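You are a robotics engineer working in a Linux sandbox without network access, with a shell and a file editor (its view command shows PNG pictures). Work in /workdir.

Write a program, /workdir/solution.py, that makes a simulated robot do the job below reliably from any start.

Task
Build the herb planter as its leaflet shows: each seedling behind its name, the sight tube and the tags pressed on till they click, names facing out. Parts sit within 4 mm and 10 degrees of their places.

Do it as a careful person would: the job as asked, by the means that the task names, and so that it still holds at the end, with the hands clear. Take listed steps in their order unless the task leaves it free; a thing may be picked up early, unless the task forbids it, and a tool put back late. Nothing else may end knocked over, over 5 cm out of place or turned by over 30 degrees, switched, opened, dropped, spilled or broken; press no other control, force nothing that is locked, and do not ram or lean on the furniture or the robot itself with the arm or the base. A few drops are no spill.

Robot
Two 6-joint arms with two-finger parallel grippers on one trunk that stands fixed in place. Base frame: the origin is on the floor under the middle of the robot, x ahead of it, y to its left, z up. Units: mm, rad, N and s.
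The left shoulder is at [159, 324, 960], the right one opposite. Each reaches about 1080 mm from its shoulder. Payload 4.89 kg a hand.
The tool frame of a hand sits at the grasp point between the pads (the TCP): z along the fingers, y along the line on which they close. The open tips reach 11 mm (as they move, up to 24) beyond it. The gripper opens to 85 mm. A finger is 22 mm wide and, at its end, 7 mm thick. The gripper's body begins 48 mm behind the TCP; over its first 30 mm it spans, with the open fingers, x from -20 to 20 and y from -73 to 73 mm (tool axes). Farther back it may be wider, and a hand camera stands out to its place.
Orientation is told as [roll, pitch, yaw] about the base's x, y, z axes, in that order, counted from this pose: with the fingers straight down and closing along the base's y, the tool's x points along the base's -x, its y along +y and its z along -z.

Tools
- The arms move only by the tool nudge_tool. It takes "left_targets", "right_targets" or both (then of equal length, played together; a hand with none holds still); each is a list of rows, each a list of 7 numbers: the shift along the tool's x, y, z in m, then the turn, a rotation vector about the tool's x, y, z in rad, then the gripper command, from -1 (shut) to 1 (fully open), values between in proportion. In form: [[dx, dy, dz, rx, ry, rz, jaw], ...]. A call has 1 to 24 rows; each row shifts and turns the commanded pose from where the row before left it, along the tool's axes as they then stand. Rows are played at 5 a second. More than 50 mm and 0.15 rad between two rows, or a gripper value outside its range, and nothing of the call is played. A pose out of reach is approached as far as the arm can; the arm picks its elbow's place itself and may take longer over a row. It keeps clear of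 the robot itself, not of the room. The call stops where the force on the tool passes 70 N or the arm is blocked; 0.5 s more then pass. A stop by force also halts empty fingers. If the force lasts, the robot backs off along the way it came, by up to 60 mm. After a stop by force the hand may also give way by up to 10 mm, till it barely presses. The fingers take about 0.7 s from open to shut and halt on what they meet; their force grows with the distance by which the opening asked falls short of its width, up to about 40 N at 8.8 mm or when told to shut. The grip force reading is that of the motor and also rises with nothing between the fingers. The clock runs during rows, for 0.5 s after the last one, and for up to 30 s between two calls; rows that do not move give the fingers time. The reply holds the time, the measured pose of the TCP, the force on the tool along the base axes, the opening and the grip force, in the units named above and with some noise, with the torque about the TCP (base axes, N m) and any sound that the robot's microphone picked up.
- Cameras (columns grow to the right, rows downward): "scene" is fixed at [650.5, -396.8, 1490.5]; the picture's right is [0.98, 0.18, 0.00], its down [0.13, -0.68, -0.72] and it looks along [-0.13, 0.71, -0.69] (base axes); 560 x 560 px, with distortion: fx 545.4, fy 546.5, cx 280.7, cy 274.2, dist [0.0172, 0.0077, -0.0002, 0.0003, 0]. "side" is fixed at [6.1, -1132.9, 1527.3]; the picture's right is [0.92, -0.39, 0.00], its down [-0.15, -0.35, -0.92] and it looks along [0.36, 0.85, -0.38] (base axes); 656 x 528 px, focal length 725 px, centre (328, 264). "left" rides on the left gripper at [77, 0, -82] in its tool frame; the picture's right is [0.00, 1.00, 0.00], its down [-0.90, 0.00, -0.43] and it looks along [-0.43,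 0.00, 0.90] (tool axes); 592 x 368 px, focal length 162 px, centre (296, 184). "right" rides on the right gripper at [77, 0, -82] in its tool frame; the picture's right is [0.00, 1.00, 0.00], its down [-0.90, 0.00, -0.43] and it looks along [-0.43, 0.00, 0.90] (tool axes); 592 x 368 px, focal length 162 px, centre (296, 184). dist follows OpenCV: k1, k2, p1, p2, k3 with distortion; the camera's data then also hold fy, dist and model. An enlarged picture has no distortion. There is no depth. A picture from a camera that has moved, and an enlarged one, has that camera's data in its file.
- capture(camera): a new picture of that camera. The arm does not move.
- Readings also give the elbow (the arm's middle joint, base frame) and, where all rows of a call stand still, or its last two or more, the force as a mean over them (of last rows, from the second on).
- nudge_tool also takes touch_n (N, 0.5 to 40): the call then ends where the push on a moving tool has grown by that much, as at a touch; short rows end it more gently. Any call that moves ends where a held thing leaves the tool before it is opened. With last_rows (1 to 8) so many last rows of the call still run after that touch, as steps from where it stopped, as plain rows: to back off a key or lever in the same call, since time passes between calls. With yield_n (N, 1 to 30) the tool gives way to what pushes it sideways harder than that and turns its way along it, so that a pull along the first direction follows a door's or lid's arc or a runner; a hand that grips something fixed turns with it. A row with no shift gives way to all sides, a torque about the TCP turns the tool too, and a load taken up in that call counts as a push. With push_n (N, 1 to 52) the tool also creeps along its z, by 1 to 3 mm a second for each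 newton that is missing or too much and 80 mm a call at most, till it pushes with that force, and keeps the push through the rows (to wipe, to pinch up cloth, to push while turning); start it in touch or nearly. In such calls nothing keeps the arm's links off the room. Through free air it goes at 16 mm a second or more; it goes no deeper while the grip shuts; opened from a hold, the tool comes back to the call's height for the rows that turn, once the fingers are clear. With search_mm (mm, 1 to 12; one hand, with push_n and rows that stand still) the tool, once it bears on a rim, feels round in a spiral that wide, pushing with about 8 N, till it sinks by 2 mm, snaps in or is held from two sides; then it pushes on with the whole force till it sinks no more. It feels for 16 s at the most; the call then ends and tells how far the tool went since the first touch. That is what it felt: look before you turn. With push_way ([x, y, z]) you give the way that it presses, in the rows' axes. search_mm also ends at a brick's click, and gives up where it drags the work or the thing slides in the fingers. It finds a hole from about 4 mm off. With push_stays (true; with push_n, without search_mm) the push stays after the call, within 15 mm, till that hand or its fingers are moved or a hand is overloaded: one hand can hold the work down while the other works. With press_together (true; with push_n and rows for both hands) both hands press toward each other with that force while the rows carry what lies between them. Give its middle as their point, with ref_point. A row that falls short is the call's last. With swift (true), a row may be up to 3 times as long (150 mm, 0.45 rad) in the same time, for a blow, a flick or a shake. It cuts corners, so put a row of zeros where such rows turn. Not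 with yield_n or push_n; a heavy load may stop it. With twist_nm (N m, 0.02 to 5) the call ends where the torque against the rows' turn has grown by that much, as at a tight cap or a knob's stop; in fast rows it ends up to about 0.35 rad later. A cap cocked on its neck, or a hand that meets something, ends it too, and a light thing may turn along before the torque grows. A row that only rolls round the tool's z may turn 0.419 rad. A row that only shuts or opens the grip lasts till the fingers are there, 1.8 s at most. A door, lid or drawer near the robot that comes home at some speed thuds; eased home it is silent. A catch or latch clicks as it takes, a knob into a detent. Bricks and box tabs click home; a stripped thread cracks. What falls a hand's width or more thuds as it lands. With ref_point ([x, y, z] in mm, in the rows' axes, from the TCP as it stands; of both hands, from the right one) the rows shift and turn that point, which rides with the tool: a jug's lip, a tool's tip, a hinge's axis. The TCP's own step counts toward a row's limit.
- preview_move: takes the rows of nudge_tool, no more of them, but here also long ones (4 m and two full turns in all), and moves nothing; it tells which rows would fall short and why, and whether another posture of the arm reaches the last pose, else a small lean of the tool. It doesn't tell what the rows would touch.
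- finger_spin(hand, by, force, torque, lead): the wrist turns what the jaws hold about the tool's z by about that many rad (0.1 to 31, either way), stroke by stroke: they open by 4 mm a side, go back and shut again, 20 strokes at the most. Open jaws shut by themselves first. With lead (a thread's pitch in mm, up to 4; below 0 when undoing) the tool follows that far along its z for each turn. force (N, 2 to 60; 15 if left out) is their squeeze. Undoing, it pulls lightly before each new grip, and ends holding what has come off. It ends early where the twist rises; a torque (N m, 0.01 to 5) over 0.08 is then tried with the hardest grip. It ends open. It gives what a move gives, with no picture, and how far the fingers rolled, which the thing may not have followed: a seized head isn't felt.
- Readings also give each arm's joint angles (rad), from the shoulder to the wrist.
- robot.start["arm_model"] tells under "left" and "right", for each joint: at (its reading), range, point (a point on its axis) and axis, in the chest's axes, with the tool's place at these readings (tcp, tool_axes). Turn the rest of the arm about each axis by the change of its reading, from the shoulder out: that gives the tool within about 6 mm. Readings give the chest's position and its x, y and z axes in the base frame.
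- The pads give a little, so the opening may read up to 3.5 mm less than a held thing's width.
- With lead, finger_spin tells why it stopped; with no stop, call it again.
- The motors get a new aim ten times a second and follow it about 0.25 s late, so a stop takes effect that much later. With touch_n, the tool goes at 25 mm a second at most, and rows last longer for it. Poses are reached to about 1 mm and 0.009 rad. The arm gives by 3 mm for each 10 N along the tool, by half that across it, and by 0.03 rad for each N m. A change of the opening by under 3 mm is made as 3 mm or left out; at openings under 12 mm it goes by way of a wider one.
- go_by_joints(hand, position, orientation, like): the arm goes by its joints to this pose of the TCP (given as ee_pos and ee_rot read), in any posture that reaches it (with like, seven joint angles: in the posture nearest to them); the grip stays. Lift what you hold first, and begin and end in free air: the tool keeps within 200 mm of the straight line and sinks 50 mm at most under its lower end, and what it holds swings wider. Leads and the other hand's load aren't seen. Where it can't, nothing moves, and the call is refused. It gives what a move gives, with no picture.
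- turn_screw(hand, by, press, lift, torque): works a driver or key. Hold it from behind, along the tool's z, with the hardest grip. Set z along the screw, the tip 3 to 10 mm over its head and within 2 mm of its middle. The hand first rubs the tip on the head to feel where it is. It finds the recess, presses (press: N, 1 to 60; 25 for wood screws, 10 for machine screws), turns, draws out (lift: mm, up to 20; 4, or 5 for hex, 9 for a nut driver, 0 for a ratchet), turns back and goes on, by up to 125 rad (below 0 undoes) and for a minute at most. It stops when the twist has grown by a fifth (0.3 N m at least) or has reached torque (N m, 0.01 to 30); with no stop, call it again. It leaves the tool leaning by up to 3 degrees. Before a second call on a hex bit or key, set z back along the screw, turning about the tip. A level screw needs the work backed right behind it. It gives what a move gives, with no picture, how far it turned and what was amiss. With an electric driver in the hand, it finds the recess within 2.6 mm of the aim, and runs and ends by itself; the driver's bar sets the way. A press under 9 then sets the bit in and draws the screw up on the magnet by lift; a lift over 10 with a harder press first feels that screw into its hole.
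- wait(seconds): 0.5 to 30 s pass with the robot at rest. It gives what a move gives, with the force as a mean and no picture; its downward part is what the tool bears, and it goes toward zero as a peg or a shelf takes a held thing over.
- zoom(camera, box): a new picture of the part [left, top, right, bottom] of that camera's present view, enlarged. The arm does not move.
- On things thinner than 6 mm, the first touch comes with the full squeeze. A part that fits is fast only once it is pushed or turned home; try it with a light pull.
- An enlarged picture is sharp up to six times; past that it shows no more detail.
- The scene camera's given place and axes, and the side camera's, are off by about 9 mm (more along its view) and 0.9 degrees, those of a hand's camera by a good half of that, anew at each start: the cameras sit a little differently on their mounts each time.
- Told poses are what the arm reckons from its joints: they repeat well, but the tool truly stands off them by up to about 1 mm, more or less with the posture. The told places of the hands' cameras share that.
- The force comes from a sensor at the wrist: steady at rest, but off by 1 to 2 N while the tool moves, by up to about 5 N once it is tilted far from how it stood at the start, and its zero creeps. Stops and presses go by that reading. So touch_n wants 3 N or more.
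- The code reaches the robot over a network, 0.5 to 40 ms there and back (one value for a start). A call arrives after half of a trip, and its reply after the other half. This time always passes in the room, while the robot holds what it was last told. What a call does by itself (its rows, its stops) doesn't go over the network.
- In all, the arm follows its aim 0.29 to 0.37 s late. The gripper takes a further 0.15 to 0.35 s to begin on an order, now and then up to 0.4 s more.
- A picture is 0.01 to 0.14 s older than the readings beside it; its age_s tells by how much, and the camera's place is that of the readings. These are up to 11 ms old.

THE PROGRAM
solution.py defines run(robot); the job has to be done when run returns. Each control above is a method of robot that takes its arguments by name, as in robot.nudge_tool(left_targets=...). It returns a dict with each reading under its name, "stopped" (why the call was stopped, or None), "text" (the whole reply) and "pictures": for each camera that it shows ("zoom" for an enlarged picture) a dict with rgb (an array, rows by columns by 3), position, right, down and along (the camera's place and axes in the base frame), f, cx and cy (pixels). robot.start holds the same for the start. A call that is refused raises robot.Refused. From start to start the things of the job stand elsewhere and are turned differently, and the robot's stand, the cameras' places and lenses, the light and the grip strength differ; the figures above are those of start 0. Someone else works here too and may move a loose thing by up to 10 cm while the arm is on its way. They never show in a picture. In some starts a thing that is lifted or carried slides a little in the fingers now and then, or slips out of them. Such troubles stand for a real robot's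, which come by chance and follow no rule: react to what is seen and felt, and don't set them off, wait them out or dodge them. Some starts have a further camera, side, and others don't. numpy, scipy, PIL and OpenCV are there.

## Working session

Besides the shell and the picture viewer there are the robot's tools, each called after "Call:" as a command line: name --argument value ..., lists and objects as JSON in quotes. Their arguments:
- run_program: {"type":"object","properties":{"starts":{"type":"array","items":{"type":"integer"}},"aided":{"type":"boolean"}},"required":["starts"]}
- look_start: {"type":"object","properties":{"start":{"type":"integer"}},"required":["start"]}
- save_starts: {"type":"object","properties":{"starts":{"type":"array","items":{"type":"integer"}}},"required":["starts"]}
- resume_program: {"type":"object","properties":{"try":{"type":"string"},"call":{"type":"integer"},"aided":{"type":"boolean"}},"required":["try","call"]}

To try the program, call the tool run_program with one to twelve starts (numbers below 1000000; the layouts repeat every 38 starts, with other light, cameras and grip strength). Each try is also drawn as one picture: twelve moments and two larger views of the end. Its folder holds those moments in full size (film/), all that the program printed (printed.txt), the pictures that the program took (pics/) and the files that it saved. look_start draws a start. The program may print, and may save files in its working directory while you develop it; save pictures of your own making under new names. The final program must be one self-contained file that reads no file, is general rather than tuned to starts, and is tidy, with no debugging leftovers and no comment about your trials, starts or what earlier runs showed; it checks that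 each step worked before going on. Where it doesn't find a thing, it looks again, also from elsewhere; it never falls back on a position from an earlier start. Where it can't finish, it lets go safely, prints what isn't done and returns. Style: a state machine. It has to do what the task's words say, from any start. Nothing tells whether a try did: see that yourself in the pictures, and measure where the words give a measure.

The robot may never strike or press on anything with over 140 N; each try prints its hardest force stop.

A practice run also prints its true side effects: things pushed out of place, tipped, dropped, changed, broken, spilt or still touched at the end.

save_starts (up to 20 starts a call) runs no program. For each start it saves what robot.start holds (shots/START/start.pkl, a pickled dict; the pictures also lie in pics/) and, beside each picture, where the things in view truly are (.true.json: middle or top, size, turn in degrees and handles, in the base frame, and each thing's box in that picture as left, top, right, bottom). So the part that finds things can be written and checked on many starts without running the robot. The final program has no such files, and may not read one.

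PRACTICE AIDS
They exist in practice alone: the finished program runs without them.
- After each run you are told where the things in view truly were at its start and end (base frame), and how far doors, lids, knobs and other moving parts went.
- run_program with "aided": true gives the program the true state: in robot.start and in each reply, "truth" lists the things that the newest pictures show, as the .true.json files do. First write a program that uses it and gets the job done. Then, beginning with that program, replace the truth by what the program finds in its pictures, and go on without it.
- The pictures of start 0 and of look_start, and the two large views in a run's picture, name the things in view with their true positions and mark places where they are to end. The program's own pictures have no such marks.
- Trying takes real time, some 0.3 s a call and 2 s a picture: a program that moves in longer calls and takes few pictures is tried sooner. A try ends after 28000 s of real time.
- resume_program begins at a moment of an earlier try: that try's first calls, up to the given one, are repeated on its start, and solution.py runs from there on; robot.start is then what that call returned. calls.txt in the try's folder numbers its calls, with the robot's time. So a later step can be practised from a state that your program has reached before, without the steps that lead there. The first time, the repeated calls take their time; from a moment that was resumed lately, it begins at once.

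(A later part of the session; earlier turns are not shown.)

```bash
cd /workdir && cat src/e_arm.py src/f_plan.py
```

```text
# ------------------------------------------------------------------- the arm
# The left arm does all the work. Its joints are, from the shoulder out: swing,
# upper arm, elbow, wrist pitch, wrist side and roll.

ARM_BASE = np.array([60.0, 420.0, 960.0])
UPPER_ARM, FOREARM, WRIST, HAND = 425.0, 392.0, 100.0, 242.1
JOINT_RANGES = np.array([(-1.7, 1.7), (-1.66, 1.95), (0.15, 2.86), (-1.15, 4.76), (0.25, 2.9), (-3.05, 3.05)])


def arm_frames(joints):
    """For rows of joint angles: the tool's poses, and the arm's points and directions."""
    swing, upper, elbow, pitch, side, roll = (column[:, None] for column in np.atleast_2d(joints).T)
    ahead = np.c_[np.cos(swing), -np.sin(swing), 0 * swing]
    left = np.c_[np.sin(swing), np.cos(swing), 0 * swing]
    knee = ARM_BASE - 7 * left + UPPER_ARM * (np.sin(upper) * ahead + np.cos(upper) * UP)
    wrist = knee + FOREARM * (np.sin(upper + elbow) * ahead + np.cos(upper + elbow) * UP)
    link = np.cos(upper + elbow - pitch) * ahead - np.sin(upper + elbow - pitch) * UP
    z = np.sin(side) * np.cross(left, link) - np.cos(side) * left
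    x = np.sin(roll) * np.cross(z, link) - np.cos(roll) * link
    centre = wrist - 127 * left + WRIST * link
    tools = np.tile(np.eye(4), (len(z), 1, 1))
    tools[:, :3] = np.stack([x, np.cross(z, x), z, centre + HAND * z], 2)
    return tools, (knee, wrist, centre, left, link, z)


def joints_for(tools, spare=0.11):
    """The joint angles for an array of tool poses; nan where a joint would have less than spare left of its range."""
    tools = np.reshape(tools, (-1, 4, 4))
    x, z = tools[:, :3, 0], tools[:, :3, 2]
    centre = tools[:, :3, 3] - HAND * z - ARM_BASE
    with np.errstate(invalid="ignore", divide="ignore"):
        swing = -np.arctan2(centre[:, 1], centre[:, 0]) - np.arcsin(134 / np.hypot(centre[:, 0], centre[:, 1]))
        ahead = np.c_[np.cos(swing), -np.sin(swing), 0 * swing]
        left = np.c_[np.sin(swing), np.cos(swing), 0 * swing]
        link = np.cross(z, left)
        link /= np.linalg.norm(link, axis=1, keepdims=True)
        wrist = centre - WRIST * link
        out, up = (wrist * ahead).sum(1), wrist[:, 2]
        elbow = np.arccos((out ** 2 + up ** 2 - UPPER_ARM ** 2 - FOREARM ** 2) / (2 * UPPER_ARM * FOREARM))
        upper = np.arctan2(out, up) - np.arctan2(FOREARM * np.sin(elbow), UPPER_ARM + FOREARM * np.cos(elbow))
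        pitch = upper + elbow - np.arctan2(-link[:, 2], (link * ahead).sum(1))
        side = np.arccos(np.clip(-(z * left).sum(1), -1, 1))
        roll = np.arctan2((x * np.cross(z, link)).sum(1), -(x * link).sum(1))
        joints = np.c_[swing, upper, elbow, pitch, side, roll]
        joints[~((joints > JOINT_RANGES[:, 0] + spare) & (joints < JOINT_RANGES[:, 1] - spare)).all(1)] = np.nan
    return joints


def arm_balls(joints):
    """For rows of joint angles: the middles of balls that fill the arm, and their radii."""
    knee, wrist, centre, left, link, z = arm_frames(joints)[1]
    balls = [(knee - way * left, 58) for way in (20, 80, 140)]
    balls += [(knee + share * (wrist - knee), 50) for share in np.linspace(0.15, 0.9, 8)]
    balls += [(wrist, 71)] + [(wrist - way * left, 45) for way in (45, 85, 127)]
    balls += [(centre - way * link, 43) for way in (-10, 50, 110)]
    balls += [(centre + way * z, 43) for way in (-20, 40, 80)]
    return np.stack([middle for middle, _ in balls], 1), np.array([radius for _, radius in balls])


class Arm:
    """Moves the left hand through tool poses and keeps the newest readings."""

    def __init__(self, robot):
        self.robot, self.reading = robot, robot.start
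        self.opening = FULL_OPENING

    def tool(self, hand="left"):
        pose = shift(*self.reading[hand + "_ee_pos"])
        pose[:3, :3] = Rotation.from_euler("xyz", self.reading[hand + "_ee_rot"]).as_matrix()
        return pose @ TOOL_DOWN

    @property
    def joints(self):
        return np.delete(self.reading["left_joint angles"], 2)

    @property
    def width(self):
        return float(self.reading["left_opening"])

    @property
    def clicked(self):
        sounds = [line for line in self.reading["text"].splitlines() if line.startswith("heard")]
        return any("snap" in line or "click" in line for line in sounds)

    @property
    def slipped(self):
        """Whether the last move ended as the hold gave out. A light hold on felt may only seem to."""
        return "left the tool" in (self.reading["stopped"] or "")

    def play(self, poses, hand="left", **options):
        """Runs through poses that lie a row apart; returns why that was stopped, or None."""
        jaw = 2 * self.opening / FULL_OPENING - 1 if hand == "left" else 1.0
        for first in range(0, len(poses), 24):
            chain = [self.tool(hand), *poses[first:first + 24]]
            steps = [inverse(a) @ b for a, b in zip(chain, chain[1:])]
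            rows = [[*(step[:3, 3] / 1000).tolist(), *rotation_vector(step).tolist(), jaw] for step in steps]
            self.reading = self.robot.nudge_tool(**{hand + "_targets": rows}, **options)
            if self.reading["stopped"]:
                return self.reading["stopped"]
        return None

    def line(self, goal, step=30.0, hand="left", **options):
        """Goes straight to a pose, step mm a row; returns why that was stopped, or None."""
        for _ in range(5):
            stopped = self.play(line_between(self.tool(hand), goal, step), hand, **options)
            if not self.slipped:
                break
        return stopped

    def settle(self, goal):
        """Takes out what is left of the way to a near pose."""
        for _ in range(3):
            rest = inverse(self.tool()) @ goal
            if np.linalg.norm(rest[:3, 3]) < 0.2 and np.linalg.norm(rotation_vector(rest)) < 0.002:
                break
            self.play(line_between(self.tool(), goal, 10.0) + [goal])

    def grip(self, opening):
        self.opening = float(np.clip(opening, 0, FULL_OPENING))
        for _ in range(4):
            if not self.play([self.tool()] * 3):
                break

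    def rest(self, seconds=0.5):
        self.reading = self.robot.wait(seconds=seconds)


def line_between(start, goal, step):
    """Poses along the straight way from one pose to another, the last included."""
    way, turn = goal[:3, 3] - start[:3, 3], rotation_vector(inverse(start) @ goal)
    count = int(max(np.linalg.norm(way) / step, np.linalg.norm(turn) / (0.003 * step))) + 1
    return [shift(*way * share) @ start @ spin(*turn * share) for share in np.arange(1, count + 1) / count]


def swing_between(start, goal):
    """Joint angles along the straight way in joint space, a row apart, gentle at both ends."""
    tools = arm_frames(np.linspace(start, goal, 12))[0]
    steps = np.linalg.inv(tools[:-1]) @ tools[1:]
    way = np.linalg.norm(steps[:, :3, 3], axis=1).max() * 11
    turn = Rotation.from_matrix(steps[:, :3, :3]).magnitude().max() * 11
    count = int(max(way / 42, turn / 0.13)) + 1
    shares = np.cumsum([0.5] + [1.0] * (count - 1) + [0.5]) / count
    return start + shares[:, None] * (goal - start)
# ------------------------------------------------------------------ planning

FLOOR, POT_FOOT, DECK_FOOT, DECK_TOP = 7.8, 32.8, 58.0, 71.3     # heights in the planter


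class Step:
    """One part to fit: its seat in the trough's frame, and the step whose part takes it, if the trough doesn't."""

    def __init__(self, kind, seat, entry, guide=None, catch=3.0):
        self.kind, self.seat, self.guide = kind, shift(*seat), guide
        self.lead = entry - seat[2]     # how far over the seat its foot must be to come in from the side
        self.catch = catch              # if it stops higher than this over the seat, it has missed the way in
        self.clicks = kind in TAGS + ("tube",)
        self.entry = np.array([*seat[:2], entry])


def leaflet_steps():
    rod_top = FLOOR + 84.5
    wicks = [Step("wick", (x, 0, FLOOR), 25, catch=10) for x in STATIONS]
    deck = Step("deck", (0, 0, DECK_FOOT), rod_top)
    pots = [Step("pot", (x, 0, POT_FOOT), DECK_TOP, deck, 10) for x in STATIONS]
    seedlings = [Step(herb, (x, 0, POT_FOOT + 4), POT_FOOT + 49.7, pot, 12) for herb, x, pot in zip(HERBS, STATIONS, pots)]
    tags = [Step(tag, (x, SHELF_PEGS, 10), 20.8, catch=7) for tag, x in zip(TAGS, STATIONS)]
    return [*wicks, Step("float", (GAUGE, 0, FLOOR), 14), deck, Step("tube", (GAUGE, 0, DECK_TOP), rod_top, deck, 7),
            *pots, *seedlings, *tags]


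STEPS = leaflet_steps()


class Grip:
    """How the fingers take a kind of part."""

    def __init__(self, width, tips, turns=None, lean=26, lying_at=0, lying_width=None, length=None):
        self.width, self.tips = width, tips     # of the standing part; tips is their height on it
        self.turns = turns                      # of the closing line from the part's y; None for any
        self.lean = rad(lean)                   # the most that the hand may lean to fit the part
        self.lying_at = lying_at                # where along a lying part the tips go
        self.lying_width = lying_width or width
        self.length = length                    # if a lying part can be taken by its ends


GRIPS = {
    "wick": Grip(21.8, 13, lying_at=18, length=24.9),
    "float": Grip(6.6, 62, lying_at=18, lying_width=26),
    "deck": Grip(61.8, 7, turns=(0, np.pi), lean=1),
    "tube": Grip(26.4, 14, lean=18, lying_at=27, length=45.8),
    "pot": Grip(51.8, 41.5, lean=32, lying_at=44, length=49.7),
    **{herb: Grip(35.6, 47.5, lying_at=38) for herb in HERBS},
    **{tag: Grip(49, 21, turns=(np.pi / 2, -np.pi / 2), lean=32, lying_at=22) for tag in TAGS},
}
LEANS = rad([0, 8, -8, 16, -16, 23, -23, 30, -30, 37, -37, 45, -45, 55, -55])
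TILTS = rad([0, 12, 22, 30, 38, 45, 52, 58, 64])
RISES = np.array([0.0, 10, 25, 45, 75])
HOVER = 75.0                # the hand looks at a part from this far over its grasp
AMPLE = 8.0                 # more room than this makes no pose better
LEAFLET_PLACES = (-44, -62, 0, 35)      # where along its lower edge the leaflet may be slid to


def first(results):
    return next(filter(None, results), None)


def standing_grasp(grip, turn, lean):
    """The tool's pose in the frame of a standing part."""
    pivot = grip.tips + 8 * np.cos(lean) + 11 * abs(np.sin(lean))
    return shift(z=pivot) @ spin(z=turn) @ TOOL_DOWN @ spin(y=lean) @ shift(z=8 - tip_reach(grip.width))


def lying_grasp(part, pose, quarter, tilt, side):
    """The tool's pose in the frame of a lying part, and the width between the fingers.

    The hand leans back toward the part's top end, or so many quarter turns from there, with the camera on
    its upper side or, where side is -1, on its lower one."""
    grip, level = GRIPS[part.kind], apply(pose, part.shape.solid)[:, 2].min()
    width, along = (grip.length, grip.length / 2) if quarter % 2 else (grip.lying_width, grip.lying_at)
    corner = 11 * min(1, tilt / rad(25))
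    spot = apply(pose, (0, 0, along))
    spot[2] = max(level + 1.3, spot[2] - 11) + (11 - corner) * np.sin(tilt)
    turned = spin(z=heading(side * pose[:3, 2]) + quarter * np.pi / 2) @ TOOL_DOWN @ spin(y=side * tilt)
    return inverse(pose) @ shift(*spot) @ turned @ shift(corner * side, 0, -tip_reach(width)), width


def raised(poses, heights):
    """Each pose at each height above itself, as an array of poses by heights."""
    lifted = np.repeat(np.reshape(poses, (-1, 1, 4, 4)), len(heights), 1)
    lifted[..., 2, 3] += heights
    return lifted


class Move:
    """How one part is picked up and where it is put; a move that isn't final only sets it down better."""

    def __init__(self, part, grasp, width, lean):
        self.part, self.grasp, self.width, self.lean = part, grasp, width, lean
        self.merit, self.final, self.misses = -np.inf, False, 0
        self.opening = self.origin = self.goal = None


class Shove:
    """How the shut fingers slide the leaflet by way mm: from the tool pose start, beside its edge, to end."""

    def __init__(self, way, start, end):
        self.way, self.start, self.end = way, start, end


class Planner:
    def __init__(self, room, parts):
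        self.room, self.parts = room, parts
        self.roll = 0.0         # the wrist's roll at present
        self.shunned = []       # tool poses at which something went wrong

    def supposing(self, gone=(), room=None):
        other = copy.copy(self)
        other.room, other.parts = room or self.room, [part for part in self.parts if part not in gone]
        return other

    # --- judging tool poses

    def part_gaps(self, points, reach, skip):
        """The distance of balls from the nearest part, up to 25 mm."""
        gaps = np.full(len(points), 25.0)
        for part in self.parts:
            near = np.abs(points - part.middle).max(1) - reach < part.shape.extent + 25
            if part is not skip and near.any():
                gaps[near] = np.minimum(gaps[near], part.gap(points[near], True) - reach[near])
        return gaps

    def gaps(self, points, radii, skip):
        """The least distance of each row of balls from the room and the parts."""
        flat, reach = points.reshape(-1, 3), np.tile(radii, len(points))
        gaps = np.minimum(self.room.distance(flat) - reach, self.part_gaps(flat, reach, skip))
        gaps[flat[:, 2] - 1.2 * reach < self.room.level + 0.3] = -5
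        return gaps.reshape(len(points), -1).min(1)

    def clearance(self, tools, opening, part=None, held=None, spare=0.11):
        """How much room the arm has at each tool pose; a part with a pose in the hand counts as carried."""
        joints = joints_for(tools, spare)
        result = np.full(len(joints), -99.0)
        good = np.isfinite(joints[:, 0])
        if good.any():
            balls = hand_balls(round(opening))
            if held is not None:
                skin = apply(held, part.shape.skin)
                balls = np.vstack([balls, np.c_[skin, np.zeros(len(skin))]])
            poses = np.reshape(tools, (-1, 4, 4))[good]
            points = balls[:, :3] @ poses[:, :3, :3].transpose(0, 2, 1) + poses[:, None, :3, 3]
            middles, radii = arm_balls(joints[good])
            own = np.linalg.norm(middles[:, 15:, :2] - ARM_BASE[:2], axis=2).min(1) - 215
            result[good] = np.min([self.gaps(points, balls[:, 3], part), self.gaps(middles, radii + 4, part), own], 0)
        return result.reshape(np.shape(tools)[:-2])

    def room_to_land(self, tools, part, width, opening):
        """The clearance for coming straight down to each tool pose and working the fingers there."""
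        result = self.clearance(tools, width, part)
        good = result > 0
        if good.any():
            above = self.clearance(raised(tools[good], RISES), opening, part).min(1)
            result[good] = np.minimum(result[good], above)
        return np.minimum(result, AMPLE)

    def blindness(self, tools, targets, part):
        """For each tool pose, the share of some points that other parts hide from the camera."""
        targets = np.broadcast_to(targets, (len(tools), *np.shape(targets)[-2:]))[:, :, None]
        eyes = (tools @ CAMERA_IN_TOOL)[:, None, None, :3, 3]
        rays = targets + np.linspace(0.05, 0.85, 28)[:, None] * (eyes - targets)
        flat = rays.reshape(-1, 3)
        return (self.part_gaps(flat, np.zeros(len(flat)), part).reshape(rays.shape[:3]).min(2) < 1.5).mean(1)

    def distrust(self, tools):
        """For each tool pose, how often something went wrong at one like it."""
        count = np.zeros(len(tools))
        for pose in self.shunned:
            change = inverse(pose) @ tools
            count += (np.linalg.norm(change[:, :3, 3], axis=1) < 25) & (np.trace(change, axis1=1, axis2=2) > 3.9)
        return count

    def viewpoint(self, target, yaws, part=None, leans=(0.0, -0.3), distances=(85, 125)):
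        """The tool pose, at one of some headings, from which the camera best sees a point; or None."""
        choices = np.array(list(itertools.product(yaws, leans, distances)))
        tools = np.array([shift(*target) @ spin(z=yaw) @ TOOL_DOWN @ spin(y=lean) @ shift(z=-distance)
                          for yaw, lean, distance in choices])
        room = self.clearance(tools, FULL_OPENING)
        merits = np.minimum(room, 15) - 20 * self.blindness(tools, target + circle(12, 0, count=5), part) \
            - 10 * self.distrust(tools) - np.abs(joints_for(tools)[:, 5] - self.roll) - np.linspace(0, 3, len(tools))
        return tools[np.where(room > 5, merits, -np.inf).argmax()] if room.max() > 5 else None

    # --- choosing moves

    def picks(self, part):
        """The best way to pick a part up for each kind of hold, the best first."""
        grip, holds = GRIPS[part.kind], []
        if part.pose[2, 2] > 0.4:
            holds += [[Move(part, standing_grasp(grip, turn, lean), grip.width, abs(lean)) for turn in turns]
                      for lean in (LEANS if grip.lean > 0.1 else LEANS[:1])
                      for turns in ([[turn] for turn in grip.turns] if grip.turns else [np.arange(24) * np.pi / 12])]
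        if not part.upright:
            holds += [[Move(part, *lying_grasp(part, part.pose, quarter, tilt, side), tilt / 4)]
                      for quarter in range(0, 4, 1 if grip.length else 2) for tilt in TILTS for side in (1, -1)]
        marks = np.array([part.middle, part.pose[:3, 3] + 3 * UP])
        for width in {hold[0].width for hold in holds}:
            moves = [move for hold in holds for move in hold if move.width == width]
            for spare, cost in ((22, 0.0), (13, 1.5), (7, 4.0)):
                tools = np.array([part.pose @ move.grasp for move in moves])
                opening = min(width + spare, FULL_OPENING)
                gaps = self.room_to_land(tools, part, width, opening)
                merits = gaps - cost - 0.5 * np.abs(joints_for(tools)[:, 5] - self.roll) - 8 * self.distrust(tools) \
                    - 3 * self.blindness(tools, marks, part) - 4 * self.blindness(shift(z=HOVER) @ tools, marks, part) \
                    - 30 * np.abs(tools[:, 2, 1])
                for move, gap, merit in zip(moves, gaps, merits):
                    if gap > 0.5 and merit - 9 * move.lean > move.merit:
                        move.merit, move.opening = merit - 9 * move.lean, opening
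                moves = [move for move, gap in zip(moves, gaps) if -10 < gap < AMPLE]
                if not moves:
                    break
        best = [max(hold, key=lambda move: move.merit) for hold in holds]
        return sorted((move for move in best if move.opening), key=lambda move: -move.merit)

    def landing(self, part, goals, grasps, width, step=None):
        """The merits of putting a part down at some goals with some grasps; at its seat, the camera's sight counts too."""
        tools = goals @ grasps
        room = self.room_to_land(tools, part, width, width + 6)
        merits = room - 0.8 * np.abs(joints_for(tools)[:, 5]) - 8 * self.distrust(tools)
        if step:
            marks = apply(np.reshape(goals, (-1, 4, 4))[0], [(0, 0, step.lead + rise) for rise in (2, 28, 45)])
            merits -= 7 * self.blindness(shift(z=step.lead + 28) @ tools, marks, part)
        return np.where(room > 0.3, merits, -np.inf)

    def seat_grasp(self, part, step, seat):
        """The grasp that suits a part's seat best; None if the hand can't get there."""
        grip = GRIPS[part.kind]
        turns, leans = np.array(list(itertools.product(grip.turns or np.arange(12) * np.pi / 6, LEANS[np.abs(LEANS) < grip.lean]))).T
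        grasps = np.array([standing_grasp(grip, turn, lean) for turn, lean in zip(turns, leans)])
        merits = self.landing(part, seat, grasps, grip.width, step) - 9 * np.abs(leans)
        return grasps[merits.argmax()] if np.isfinite(merits.max()) else None

    def free_spots(self, part):
        """Open places on the table, the roomiest first."""
        xs, ys = self.room.front + np.arange(80, 300, 15), self.room.left - np.arange(170, 560, 15)
        spots = np.array([(x, y, self.room.level + 10) for x in xs if x > 440 for y in ys])
        room = np.min([other.distance(spots) for other in self.parts if other is not part], 0)
        merits = np.minimum(room, 90) - 0.03 * np.linalg.norm(spots - part.middle, axis=1)
        kept = []
        for index in np.argsort(-merits):
            spot = spots[index, :2]
            if room[index] > part.shape.solid[:, :2].max() + 15 and all(np.hypot(*spot - s) > 60 for s in kept):
                kept.append(spot)
        return kept[:4]

    def staging(self, part, grasp):
        """Poses on free spots, and their merits, in which a part stands ready for a grasp, or with none lies ready."""
        if grasp is None:
            tip = min(part.shape.lying, key=lambda tip: abs(np.cos(tip) - part.pose[2, 2]))
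            rest = part.shape.resting(0, 0, self.room.level, 0, tip)
            next_grasp, width = lying_grasp(part, rest, 0, rad(52), 1)
        else:
            rest, next_grasp, width = shift(z=self.room.level), grasp, GRIPS[part.kind].width
        poses = np.array([shift(*spot) @ spin(z=turn) @ rest for spot in self.free_spots(part)
                          for turn in np.arange(12) * np.pi / 6]).reshape(-1, 4, 4)
        room = self.room_to_land(poses @ next_grasp, part, width, width + 13) if len(poses) else np.zeros(0)
        if grasp is not None and part.shape.round:
            room = np.repeat(room.reshape(-1, 12).max(1), 12)
        return poses[room > 1], room[room > 1] - AMPLE

    def best_of(self, picks, goals_for, step=None):
        """The pick that goes best with one of its goals, with that goal filled in; or None."""
        best, best_merit = None, -np.inf
        for move in picks:
            goals, merits = goals_for(move)
            if move.merit + AMPLE > best_merit + 1 and len(goals) and (goals[0] @ move.grasp)[2, 2] < -0.3:
                merits = move.merit + merits + self.landing(move.part, goals, move.grasp, move.width, step)
                if merits.max() > best_merit:
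                    best, best_merit = move, merits.max()
                    move.goal, move.final = goals[merits.argmax()], step is not None
        return best

    def move(self, part, step=None, seat=None):
        """The move that brings a part to its seat or nearer to that, or with no seat to a free spot; or None."""
        grip = GRIPS[part.kind]
        grasp = self.seat_grasp(part, step, seat) if step else standing_grasp(grip, (grip.turns or [0])[0], 0)
        picks = [] if grasp is None else self.picks(part)
        if not picks:
            return None

        def seats(move):
            turns = np.arange(12) * np.pi / 6 - heading(move.grasp[:3, 1]) if part.shape.round else [0]
            return np.array([seat @ spin(z=turn) for turn in turns]), 0.0

        move = self.best_of([pick for pick in picks if step and part.upright and pick.lean < grip.lean], seats, step)
        for next_grasp in [grasp] if part.upright or not part.shape.lying else [grasp, None]:
            if move is None:
                spots = self.staging(part, next_grasp)
                move = self.best_of(picks, lambda _: spots)
        return move

    def make_room(self, part, loose, step=None, seat=None):
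        """A move that takes away one of the loose parts that are in a part's way; or None."""
        places = np.array([part.middle, seat[:3, 3] if step else part.middle])
        others = [other for other in loose if other is not part]
        in_way = sorted(others, key=lambda other: other.gap(places).min())[:7]
        if not self.supposing(in_way).move(part, step, seat):
            return None
        for other in in_way[::-1]:
            rest = [p for p in in_way if p is not other]
            if self.supposing(rest).move(part, step, seat):
                in_way = rest
        return first(self.move(other) for other in in_way) or first(self.make_room(other, others) for other in in_way if step)

    def shove(self, place, loose=()):
        """How to slide the leaflet to a place along its lower edge, or a move that clears its way; or None."""
        way = (inverse(self.room.leaflet) @ self.room.leaflet_home @ shift(y=place))[1, 3]
        if abs(way) < 9:
            return None
        after, ahead = self.supposing(room=self.room.with_leaflet_slid(way)), np.sign(way) * self.room.leaflet[:3, 1]
        in_way = [part for part in self.parts
                  if after.room.leaflet_gap(part.outline).min() < min(8, self.room.leaflet_gap(part.outline).min() - 1)]
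        if in_way:
            return first(self.move(part) or self.make_room(part, loose) for part in in_way if part in loose)
        spot = apply(self.room.leaflet @ SHEET_SLOPE, (180, -np.sign(way) * 236, -20))
        choices = rad(list(itertools.product(range(-30, 31, 10), (30, 45, 60), (0, 90, 180, 270))))
        tools = np.array([shift(*spot) @ spin(z=yaw) @ TOOL_DOWN @ spin(y=-tilt) @ spin(z=roll) @ shift(z=-tip_reach(0))
                          for yaw, tilt, roll in choices])
        room = np.min([self.clearance(tools @ shift(z=-back), 0) for back in (0, 35, HOVER)]
                      + [after.clearance(shift(*abs(way) * ahead) @ tools @ shift(z=-back), 0) for back in (0, HOVER)], 0)
        if room.max() < 4:
            return None
        start, balls = tools[(room - 6 * np.abs(choices[:, 0]) - 8 * self.distrust(tools)).argmax()], hand_balls(0)
        slack = (self.room.leaflet_gap(apply(start, balls[:, :3])) - balls[:, 3]).min() + 2
        return Shove(way, start, shift(*(abs(way) + slack) * ahead) @ start)

    def next_move(self, parts, loose, step, seat):
        """The best move for one of some parts; if need be one that makes room, or goes low beside the other kit."""
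        for self.room.headroom in (78.0, 30.0):
            moves = [move for move in (self.move(part, step, seat) for part in parts) if move]
            move = max(moves, key=lambda move: move.merit + 20 * move.final, default=None) \
                or first(self.make_room(part, loose, step, seat) for part in parts)
            if move:
                return move
        self.room.headroom = 78.0
        for place, part in itertools.product(LEAFLET_PLACES, parts):
            room = copy.copy(self.room)
            room.leaflet = room.leaflet_home @ shift(y=place)
            if self.supposing([other for other in loose if other is not part], room).move(part, step, seat):
                move = self.shove(place, loose)
                if move:
                    return move
        return None

    def route(self, start, goal, opening, part=None, held=None):
        """Tool poses, a row apart, that lead from one pose to another clear of everything; or None."""
        below = hand_balls(round(opening))[:, :3]
        if held is not None:
            below = np.vstack([below, apply(held, part.shape.skin)])
        ends = np.vstack([joints_for(start, -0.1), joints_for(goal, 0.02)])
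        if not np.isfinite(ends).all():
            return None

        def ways():
            if np.linalg.norm((goal - start)[:2, 3]) < 30:
                yield arm_frames(swing_between(*ends))[0]
            for by_hub, height in ((False, 118), (False, 155), (True, 155), (True, 220), (False, 300)):
                tops = [shift(z=max(0, self.room.level + height - apply(end, below)[:, 2].min())) @ end
                        for end in (start, goal)]
                stops = list(joints_for(tops, 0.0))
                if by_hub:
                    hub = shift(self.room.front + 190, self.room.left - 330, self.room.level + height + 70)
                    middle = joints_for(hub @ TOOL_DOWN)[0]
                    stops[1:1] = [np.r_[middle[:5], stop[5]] for stop in stops]
                if np.isfinite(stops).all():
                    swings = [arm_frames(swing_between(a, b))[0] for a, b in zip(stops, stops[1:])]
                    yield np.concatenate([line_between(start, tops[0], 30), *swings, line_between(tops[1], goal, 30)])

        needed = min(12, self.clearance(np.array([start, goal]), opening, part, held, -0.1).min() - 1)
        best = (min(needed, 0), None)
        for poses in ways():
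            between = [line_between(a, b, 20)[0] for a, b in zip(poses, poses[1:])]
            gap = self.clearance(np.array([*poses, *between]), opening, part, held, -0.1).min()
            if gap >= needed:
                return list(poses)
            if gap > best[0]:
                best = (gap, list(poses))
        return best[1]
```

```bash
cd /workdir && sed -n 1,280p src/g_job.py
```

```text
# ------------------------------------------------------------------- the job

TABLE_HEIGHT = 740.0
PARKED = shift(350, -450, 1150) @ TOOL_DOWN
OVERVIEWS = [shift(480, 300, 1150), shift(560, 220, 1200), shift(420, 160, 1220)]
WIDE_BOX = [127, 0, 465, 210]       # the part of the hand's picture that lies clear of the fingers
SWEEP = [   # from the table's front and left edges: x, y and height; then the hand's yaw and tilt
    (185, 200, 250, 0, 0), (185, 410, 250, 0, 0), (185, 620, 250, 0, 0), (330, 640, 230, 0, -0.45),
    (385, 620, 250, 0, 0), (385, 410, 250, 0, 0), (385, 200, 250, 0, 0), (300, 170, 200, 0.35, -0.6)]
WICK_TRIES = np.array([(0, 0), (1.1, 0), (-1.1, 0), (0, 1.1), (0, -1.1)])     # along the pads and across them
MOST_SETBACKS, MOST_MOVES = 7, 24   # for one step


class Setback(Exception):
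    """A step didn't go as it should."""


class Job:
    """The state machine. Each state is a method that returns the next one."""

    def __init__(self, robot):
        self.robot, self.arm, self.camera = robot, Arm(robot), Camera()
        self.room = self.planner = self.trough = None
        self.parts = []         # every part whose place is known
        self.seated = {}        # the part in the planter for each step done
        self.move = None        # the move under way
        self.held = None        # the pose of its part in the tool's frame
        self.view = None        # a picture that the next state needs
        self.doubtful = []      # parts that were only half made out
        self.setbacks = self.moves = 0

    def run(self):
        state = self.park
        while state:
            try:
                state = state()
            except Exception as reason:     # a setback, a refused call or anything else: the way on is the same
                self.report(f"setback in {state.__name__}: {reason}")
                self.setbacks += 1
                state = None if state == self.finish else self.recover

    def report(self, text):
        print(f"{self.arm.reading['time']:.0f} s: {text}")

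    # --- what is known

    @property
    def todo(self):
        return [step for step in STEPS if step not in self.seated]

    @property
    def step(self):
        return self.todo[0]

    @property
    def planter(self):
        return [self.trough, *self.seated.values()]

    @property
    def loose(self):
        return [part for part in self.parts if part not in self.planter]

    @property
    def wanted(self):
        """The loose parts that would do for the next step."""
        return [part for part in self.loose if part.kind == self.step.kind]

    @property
    def missing(self):
        return {kind: count - sum(part.kind == kind for part in self.parts) for kind, count in KIT.items()}

    def others(self, part):
        return [other for other in self.parts if other is not part]

    def lose(self, part, reason):
        self.parts.remove(part)
        raise Setback(f"the {part.kind} {reason}")

    def planter_moved(self, change):
        for part in self.planter:
            part.pose = change @ part.pose

    def sight_planter(self, views, guide):
        """Measures one of the planter's parts again and moves the rest along; tells whether it was seen.

        Its double edges can fit in more than one place, so it is taken to have moved only if that fits much better."""
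        still, moved, others = Part(guide.kind, guide.pose), Part(guide.kind, guide.pose), self.others(guide)
        refine(views, still, others, (1.3, 1.0, 0.8))
        still.score = evidence(views, still, others)
        track(views, moved, others, 8, 4)
        found = still if still.score > moved.score - 0.12 else moved
        if found.score > SEEN:
            self.planter_moved(found.pose @ inverse(guide.pose))
        return found.score > SEEN

    # --- looking and moving

    def picture(self, box=None):
        self.arm.rest()
        if box is None:
            return View(self.robot.capture(camera="left")["pictures"]["left"], self.camera, self.arm.width)
        return View(self.robot.zoom(camera="left", box=box)["pictures"]["zoom"], self.camera, self.arm.width)

    def close_up(self, points, margin):
        """An enlarged picture of some points and so many mm round them."""
        local = apply(inverse(self.arm.tool() @ CAMERA_IN_TOOL @ self.camera.mount), np.atleast_2d(points))
        scale = CAMERA_FOCUS / np.maximum(local[:, 2:], 20)
        pixels = local[:, :2] * scale + CAMERA_SIZE / 2
        low, high = (np.clip(edge, 0, CAMERA_SIZE) for edge in
                     ((pixels - margin * scale).min(0), (pixels + margin * scale).max(0)))
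        half = CAMERA_SIZE / 2 * np.clip(((high - low) / CAMERA_SIZE).max(), 0.18, 0.95)
        middle = np.clip((low + high) / 2, half, CAMERA_SIZE - half)
        return self.picture([int(round(value)) for value in (*(middle - half), *(middle + half))])

    def looks_at(self, target, margin, headings, part=None, **options):
        """Enlarged pictures of a point and so many mm round it, one for each row of headings that has a good one."""
        for yaws in headings:
            self.planner.roll = self.arm.joints[5]
            pose = self.planner.viewpoint(target, yaws, part, **options)
            if pose is not None:
                self.travel(pose, FULL_OPENING)
                yield self.close_up(target, margin)

    def looks_round(self, target, margin, part=None, **options):
        """Pictures of a point from four sides, across the trough and along it."""
        sides = heading(self.trough.pose[:3, 0]) + np.array([1, 0, -1, 2])[:, None] * np.pi / 2
        return self.looks_at(target, margin, sides + (0, 0.45, -0.45), part, **options)

    def view_from(self, x, y, height, yaw=0.0, tilt=0.0):
        """A picture from a place over the table, or from as near it as the arm can safely get."""
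        spots = np.linspace((x, y), (self.room.front + 200, self.room.left - 380), 20)
        poses = np.array([shift(*spot, self.room.level + height) @ spin(z=yaw) @ TOOL_DOWN @ spin(y=tilt) for spot in spots])
        self.travel(poses[np.argmax(self.planner.clearance(poses, FULL_OPENING) > 12)], FULL_OPENING)
        return self.picture(WIDE_BOX)

    def sweep(self, turn=0.0):
        """Pictures that cover the kit's part of the table."""
        return [self.view_from(self.room.front + x, self.room.left - y, height, yaw if tilt else turn, tilt)
                for x, y, height, yaw, tilt in SWEEP]

    def travel(self, goal, opening=None):
        """Goes to a tool pose along a clear way, the last of it down gently; empty fingers may change their opening."""
        arm, part = self.arm, None if self.held is None else self.move.part
        if opening is not None:
            if self.planner.clearance(arm.tool()[None], opening)[0] < 3:
                self.rise_clear()
            arm.opening = opening
        for _ in range(6):
            poses = self.planner.route(arm.tool(), goal, arm.width if part else arm.opening, part, self.held)
            if poses is None:
                raise Setback("no clear way")
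            while len(poses) > 1 and np.allclose(poses[-2][:2], goal[:2], atol=0.005):
                poses.pop()
            stopped = arm.play(poses)
            if not stopped and abs(poses[-1][2, 3] - goal[2, 3]) > 1:
                stopped = arm.line(goal, 25, touch_n=10)
            if not stopped:
                return arm.settle(goal)
            if not (part and arm.slipped):
                break
            self.check_hold()
        raise Setback(stopped)

    def lower(self, goal, force, step=4.0):
        """Goes straight to a pose unless it touches something; tells whether it did."""
        return self.arm.line(goal, step, touch_n=force) is not None

    def rise(self, height, step=15.0):
        self.arm.line(shift(z=height) @ self.arm.tool(), step)

    def rise_clear(self):
        self.rise(max(0, self.room.level + 185 - self.arm.tool()[2, 3]))

    # --- states: getting to know the place

    def park(self):
        if self.arm.line(PARKED, 45, "right"):
            raise Setback("the right arm can't get out of the way")
        return self.find_table

    def find_table(self):
        for pose in OVERVIEWS:
            self.arm.line(pose @ TOOL_DOWN, 45)
            self.view = self.picture()
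            self.camera.white = 1.05 * table_colour([self.view], np.arange(480, 700, 5), np.arange(-100, 500, 5), TABLE_HEIGHT)
            self.room = find_table(self.view, TABLE_HEIGHT)
            if self.room:
                self.planner = Planner(self.room, self.parts)
                return self.survey
        raise Setback("the table isn't in sight")

    def survey(self):
        views = self.sweep(0.25 * (self.setbacks % 3 - 1) if self.setbacks else 0.0)
        self.camera.white = 1.04 * table_colour(views, self.room.front + np.arange(30, 360, 5),
                                                self.room.left - np.arange(30, 660, 5), self.room.level)
        trough, deck = (find_board(views, self.room, kind) for kind in ("trough", "deck"))
        if not (trough and deck):
            raise Setback("the trough or the deck isn't in sight")
        x, y = (trough.middle + deck.middle)[:2] / 2
        y = min(y, self.room.left - 290)
        around = [self.view_from(x, y, 175, yaw) for yaw in (2.2, 0.75, -0.75, -2.2)]
        around.append(self.view_from(x - 20, y, 190, 0, -0.5))
        level, share = calibrate(around + views, self.camera, [trough, deck], self.room.level)
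        room = find_table(self.view, level)
        if share < 0.45 or not room or not find_leaflet([self.view, *views], room):
            raise Setback("the pictures don't agree")
        room.leaflet_home = room.leaflet
        self.room = self.planner.room = room
        self.trough = trough
        self.parts[:] = filter(None, [trough, find_board(views, room, "deck")])
        self.parts += find_parts(views, room, self.missing, self.parts)
        self.report(f"found {len(self.parts)} parts")
        return self.search if any(self.missing.values()) else self.choose

    def search(self):
        """Looks the table over again for the parts that aren't where they were."""
        self.room.width = 760 if self.setbacks > 2 else 700
        views = self.sweep((0.6, 0.0, -0.6)[self.setbacks % 3])
        self.find_planter(views)
        self.parts[:] = self.planter + [part for part in self.loose if track(views, part, self.parts, 4, 4)]
        if self.missing["deck"]:
            self.parts += filter(None, [find_board(views, self.room, "deck", (0, 20, 40, 60))])
        found = find_parts(views, self.room, self.missing, self.parts)
        self.doubtful = [part for part in found if part.score < 0.7 or self.setbacks > 1]
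        self.parts += [part for part in found if part not in self.doubtful]
        return self.search_seat if any(self.missing.values()) else self.choose

    def search_seat(self):
        """A part that slipped out over its seat may have dropped right into it."""
        if self.todo and self.missing[self.step.kind] and not self.step.clicks:
            part = Part(self.step.kind, self.trough.pose @ self.step.seat)
            self.parts.append(part)
            if not self.take_as_seated(part, self.looks_round(part.middle, part.shape.extent + 35, part), 2):
                self.parts.remove(part)
        return self.search_closely

    def search_closely(self):
        """Looks from all round at the places where a missing part may have fallen, to lie in any way."""
        places = [part.middle for part in self.doubtful] + [apply(self.trough.pose, (x, -15, 0)) for x in (-65, 65)]
        if isinstance(self.move, Move) and self.move.part not in self.parts:
            places.insert(len(self.doubtful), self.move.part.middle)
        for x, y, _ in places:
            kinds = [kind for kind, count in self.missing.items() if count and kind != "deck"]
            place = np.array([x, y, self.room.level + 40])
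            views = list(self.looks_round(place, 90, distances=(125, 160))) if kinds else []
            for kind in kinds if len(views) > 1 else ():
                part = find_fallen(views, self.room, kind, place, self.parts)
                if part and self.room.holds(part.middle)[0]:
                    self.parts.append(part)
                    if kind in HERBS:
                        name_seedlings(views, [part], [herb for herb in kinds if herb in HERBS])
        self.parts += [part for part in self.doubtful
                       if self.missing[part.kind] > 0 and all(other.distance(part.middle[None])[0] > 0 for other in self.parts)]
        if self.todo and not self.wanted:
            raise Setback(f"no {self.step.kind} in sight")
        return self.choose

    def find_planter(self, views):
        if not self.sight_planter(views, self.trough):
            turns = [turn_about(self.trough, self.trough.pose, 0, 0, 0, rad(a)) for a in range(-30, 31, 3)]
            self.planter_moved(search(views, self.trough.shape, turns, grid(120, 5), 5.0)[1] @ inverse(self.trough.pose))
            if not self.sight_planter(views, self.trough):
                raise Setback("the planter isn't in sight")

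    # --- states: what to do next

    def choose(self):
        self.moves += 1
        self.planner.roll = self.arm.joints[5]
        if self.moves > MOST_MOVES:
            return self.finish
        if not self.todo:
            self.move = self.planner.shove(0)
            return self.slide_leaflet if self.move else self.finish
        if not self.wanted:
            return self.search
        if self.step.kind in TAGS and self.wanted[0].upright and not self.wanted[0].read:
            return self.read_tag
        self.move = self.planner.next_move(self.wanted, self.loose, self.step, self.trough.pose @ self.step.seat)
        if self.move is None:
```

```bash
cd /workdir && sed -n 281,545p src/g_job.py
```

```text
            raise Setback(f"no way to take the {self.step.kind}")
        return self.slide_leaflet if isinstance(self.move, Shove) else self.approach

    def read_tag(self):
        """Looks on which face a standing tag bears its name, and turns its frame to suit."""
        tag = self.wanted[0]
        yaws = heading(tag.pose[:3, 1]) + np.array([0, np.pi, 0.5, -0.5, np.pi + 0.5, np.pi - 0.5])
        view = first(self.looks_at(tag.middle, 45, [yaws], tag))
        if view is None:
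            raise Setback(f"no place to read the {tag.kind} from")
        there = track([view], tag, self.parts)
        if not (there or hidden(view, tag, self.parts)):
            self.lose(tag, "isn't where it was")
        face, share = lettering(view, tag, self.parts)
        if not there or share is None:
            self.planner.shunned.append(view.tool)
            return self.choose
        if (share > 0.12) != (face < 0):
            tag.pose = tag.pose @ spin(z=np.pi)
        tag.read = True
        return self.choose

    def slide_leaflet(self):
        """Pushes the leaflet's stand along by its edge, out of the hand's way or back again."""
        arm, shove, room = self.arm, self.move, self.room
        self.travel(shove.start @ shift(z=-HOVER), 0.0)
        if self.lower(shove.start, 5, 10):
            self.planner.shunned.append(shove.start)
        else:
            self.lower(shove.end, 15, 10)
            arm.line(shift(*-12 * np.sign(shove.way) * room.leaflet[:3, 1]) @ arm.tool(), 10)
            room.leaflet = room.leaflet @ shift(y=shove.way)
        arm.line(arm.tool() @ shift(z=-HOVER), 20)
        x, y = room.leaflet[:2, 3]
        if not find_leaflet([self.view_from(x - 110, y + side, 230, 0, -0.3) for side in (60, -60)], room):
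            raise Setback("the leaflet isn't in sight")
        return self.choose

    # --- states: one move

    def approach(self):
        """Hovers over the part and makes sure that it lies as planned."""
        part = self.move.part
        self.travel(shift(z=HOVER) @ part.pose @ self.move.grasp, self.move.opening)
        before = part.outline
        self.view = self.close_up(before, 22)
        if not (track([self.view], part, self.parts) or hidden(self.view, part, self.parts)):
            self.lose(part, "isn't where it was")
        return self.choose if np.abs(part.outline - before).max() > 4 else self.grasp

    def grasp(self):
        arm, move, part = self.arm, self.move, self.move.part
        self.planner.shunned.append(part.pose @ move.grasp)
        if self.lower(shift(z=3) @ part.pose @ move.grasp, 5, 8):
            raise Setback("the fingers met something on their way down")
        view = self.close_up(part.outline, 10)
        if track([view], Part(part.kind, part.pose), self.others(part), 3, 4):
            refine([self.view, view], part, self.parts, (1.3, 1.0, 0.8))
        elif not hidden(view, part, self.parts):
            raise Setback(f"the {part.kind} isn't between the fingers")
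        move.origin = part.pose
        arm.settle(part.pose @ move.grasp)
        arm.grip(move.width - 3.2 if part.kind == "wick" else 0.0)      # felt must keep its hole open
        if abs(arm.width - move.width) > 5:
            raise Setback(f"the fingers closed to {arm.width:.0f} mm")
        held = inverse(arm.tool()) @ part.pose
        self.held = shift(y=-apply(held, part.shape.middle)[1]) @ held
        self.rise(HOVER)
        self.check_hold()
        self.planner.shunned.pop()
        return self.carry

    def check_hold(self):
        """Makes sure that the part is in the fingers, and looks how it sits there."""
        part = self.move.part
        part.pose = self.arm.tool() @ self.held
        view = self.close_up(part.outline, 12)
        if abs(self.arm.width - self.move.width) > 5:
            raise Setback(f"the {part.kind} slipped")
        held = in_hand(view, part, self.held, self.parts)
        if held is not None:
            self.held, part.pose = held, self.arm.tool() @ held
        elif not hidden(view, part, self.parts):
            raise Setback(f"the {part.kind} isn't seen in the fingers")

    def tool_for(self, goal):
        """The tool's pose that puts the held part at a goal."""
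        if self.move.part.shape.round and goal[2, 2] > 0.9:
            goal = goal @ spin(z=heading(self.move.grasp[:3, 1]) - heading(self.held[1, :3]))
        return goal @ inverse(self.held)

    def carry(self):
        """Brings the part over its goal; the deck stays to one side, where it doesn't hide the trough."""
        move = self.move
        hover = shift(z=28 + self.step.lead * move.final) @ self.tool_for(move.goal)
        if move.final and move.part.kind == "deck":
            across = self.trough.pose[:3, 1]
            hover = shift(*-110 * np.sign(across[0]) * across) @ hover
        self.travel(hover)
        self.check_hold()
        return self.aim if move.final else self.set_down

    def let_go(self):
        """Opens the fingers as far as there is room, and lifts them off."""
        move, tool = self.move, self.arm.tool()[None]
        openings = [min(move.width + spare, FULL_OPENING) for spare in (24, 14, 9)]
        roomy = [opening for opening in openings if self.planner.room_to_land(tool, move.part, opening, opening)[0] > 1.5]
        self.arm.grip(roomy[0] if roomy else move.width + 6)
        self.held = None
        self.rise(HOVER)

    def put_down(self, pose):
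        """Lowers the held part from just over a pose until it bears, and lets go."""
        goal = self.tool_for(pose)
        self.arm.line(shift(z=20) @ goal, 10)
        self.lower(shift(z=-15) @ goal, 3, 3)
        self.let_go()
        self.move.part.pose = pose

    def set_down(self):
        part = self.move.part
        self.put_down(self.move.goal)
        view = self.close_up(part.outline, 25)
        if not (track([view], part, self.parts) or hidden(view, part, self.parts)):
            self.lose(part, "didn't stay where it was put")
        return self.choose

    def aim(self):
        """Measures the part that takes this one, from close above it."""
        move, step = self.move, self.step
        guide = self.seated.get(step.guide, self.trough)
        before = guide.pose
        view = self.close_up(*((guide.outline, 8) if step.kind == "deck" else (apply(self.trough.pose, step.entry), 60)))
        if not self.sight_planter([view], guide):
            self.planner.shunned.append(self.tool_for(move.goal))
            raise Setback("the planter isn't seen where it was")
        move.goal = guide.pose @ inverse(before) @ move.goal
        return self.insert

    @property
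    def proud(self):
        """How far the held part's foot stands over its seat."""
        return (self.arm.tool() @ self.held)[2, 3] - self.move.goal[2, 3]

    def press(self, force, **options):
        """Presses straight down; tells whether a click was heard."""
        tool = self.arm.tool()
        self.arm.play([tool] * 4, push_n=force, push_way=(-UP @ tool[:3, :3]).tolist(), **options)
        return self.arm.clicked

    def insert(self):
        """Lowers the part into its seat. If it sticks, a hard part is pressed and then feels for the way in;
        a wick, which would tip, is tried again a little to one side."""
        arm, move, step = self.arm, self.move, self.step
        goal = self.tool_for(move.goal)
        if step.kind == "wick":
            goal = shift(*WICK_TRIES[move.misses] @ np.array([np.cross(goal[:3, 1], UP), goal[:3, 1]])) @ goal
        if step.kind == "deck":
            arm.line(shift(z=step.lead + 28) @ goal, 20)
        arm.line(shift(z=step.lead + 4) @ goal, 10)
        arm.settle(shift(z=step.lead + 4) @ goal)
        self.lower(shift(z=-5) @ goal, 4, 2.5)
        clicked = arm.clicked
        if self.proud > step.catch and step.kind != "wick":
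            clicked = self.press(12 if step.clicks else 9)
        if self.proud > step.catch and step.kind != "wick":
            clicked = self.press(30 if step.clicks else 10, search_mm=3)
            if self.proud < step.catch:
                dragged = shift(*(arm.tool() - goal)[:2, 3])
                self.planter_moved(dragged)
                move.goal = dragged @ move.goal
        if step.clicks and not clicked and self.proud < step.catch:
            clicked = self.press(34)
        if self.proud < step.catch and (clicked or not step.clicks):
            return self.release
        self.rise(step.lead + 28 - self.proud, 8)
        move.misses += 1
        if move.misses < (len(WICK_TRIES) if step.kind == "wick" else 3):
            return self.carry
        self.planner.shunned.append(goal)
        raise Setback(f"the {step.kind} doesn't go home")

    def sits(self, view, step):
        """Whether a picture shows a step's part in its seat."""
        part, guide = self.seated[step], self.seated.get(step.guide, self.trough)
        if part.kind in HERBS:
            return self.sight_planter([view], guide) and plug_shows(view, part, self.parts)

        def fits():
            found, others = Part(part.kind, part.pose), self.others(part)
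            there = track([view], found, others, 3, 3, 3)
            if part.kind == "deck":     # one end may ride on the trough's rim
                refine([view], found, others, (2.5, 1.5, 1.2, 1.0, 0.8), 3, 0.03)
            return there and np.abs(found.outline - part.outline).max() < 3.5

        return fits() or self.sight_planter([view], guide) and fits()

    def take_as_seated(self, part, views, needed):
        """Counts the step as done if so many of some pictures show the part in its seat; tells whether they do."""
        step = self.step
        self.seated[step] = part
        try:
            done = len(list(itertools.islice(filter(lambda view: self.sits(view, step), views), needed))) == needed
        finally:
            del self.seated[step]
        if done:
            self.seated[step] = part
            self.report(f"the {part.kind} is in place")
            self.setbacks = self.moves = 0
            self.planner.shunned.clear()
        return done

    def release(self):
        """Lets go. Unless the part has clicked home, looks whether it sits: from there, and if need be from all round."""
        part = self.move.part
        self.let_go()
        part.pose = self.move.goal

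        def views():
            yield self.close_up(apply(part.pose, np.vstack([piece.vertices for piece in part.shape.pieces])), 30)
            yield from self.looks_round(part.middle, part.shape.extent + 35, part)

        if not self.take_as_seated(part, views(), 0 if self.step.clicks else 1):
            self.lose(part, "isn't seen in its place")
        return self.choose

    # --- states: setbacks and the end

    def recover(self):
        if self.held is not None and self.arm.width > 3 and self.setbacks <= MOST_SETBACKS + 2:
            return self.put_back
        if self.setbacks > MOST_SETBACKS:
            return self.finish
        if self.trough is None:
            return self.survey if self.room else self.find_table
        if self.held is not None:
            self.parts.remove(self.move.part)
            self.held = None
        elif isinstance(self.move, Move) and self.arm.opening < self.move.width:
            self.arm.grip(self.move.opening)
        self.rise_clear()
        return self.search

    def put_back(self):
        self.travel(shift(z=45) @ self.tool_for(self.move.origin))
        self.put_down(self.move.origin)
        return self.recover

    def finish(self):
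        """Puts down whatever is still in the fingers, takes the hand clear and tells how things stand."""
        self.report("not done: " + ", ".join(step.kind for step in self.todo) if self.todo else "the planter is built")
        if self.held is not None:
            self.lower(shift(z=self.room.level - self.arm.tool()[2, 3]) @ self.arm.tool(), 3, 10)
            self.let_go()
        if self.room:
            self.rise_clear()
            self.travel(OVERVIEWS[0] @ TOOL_DOWN, FULL_OPENING)


def run(robot):
    Job(robot).run()
```

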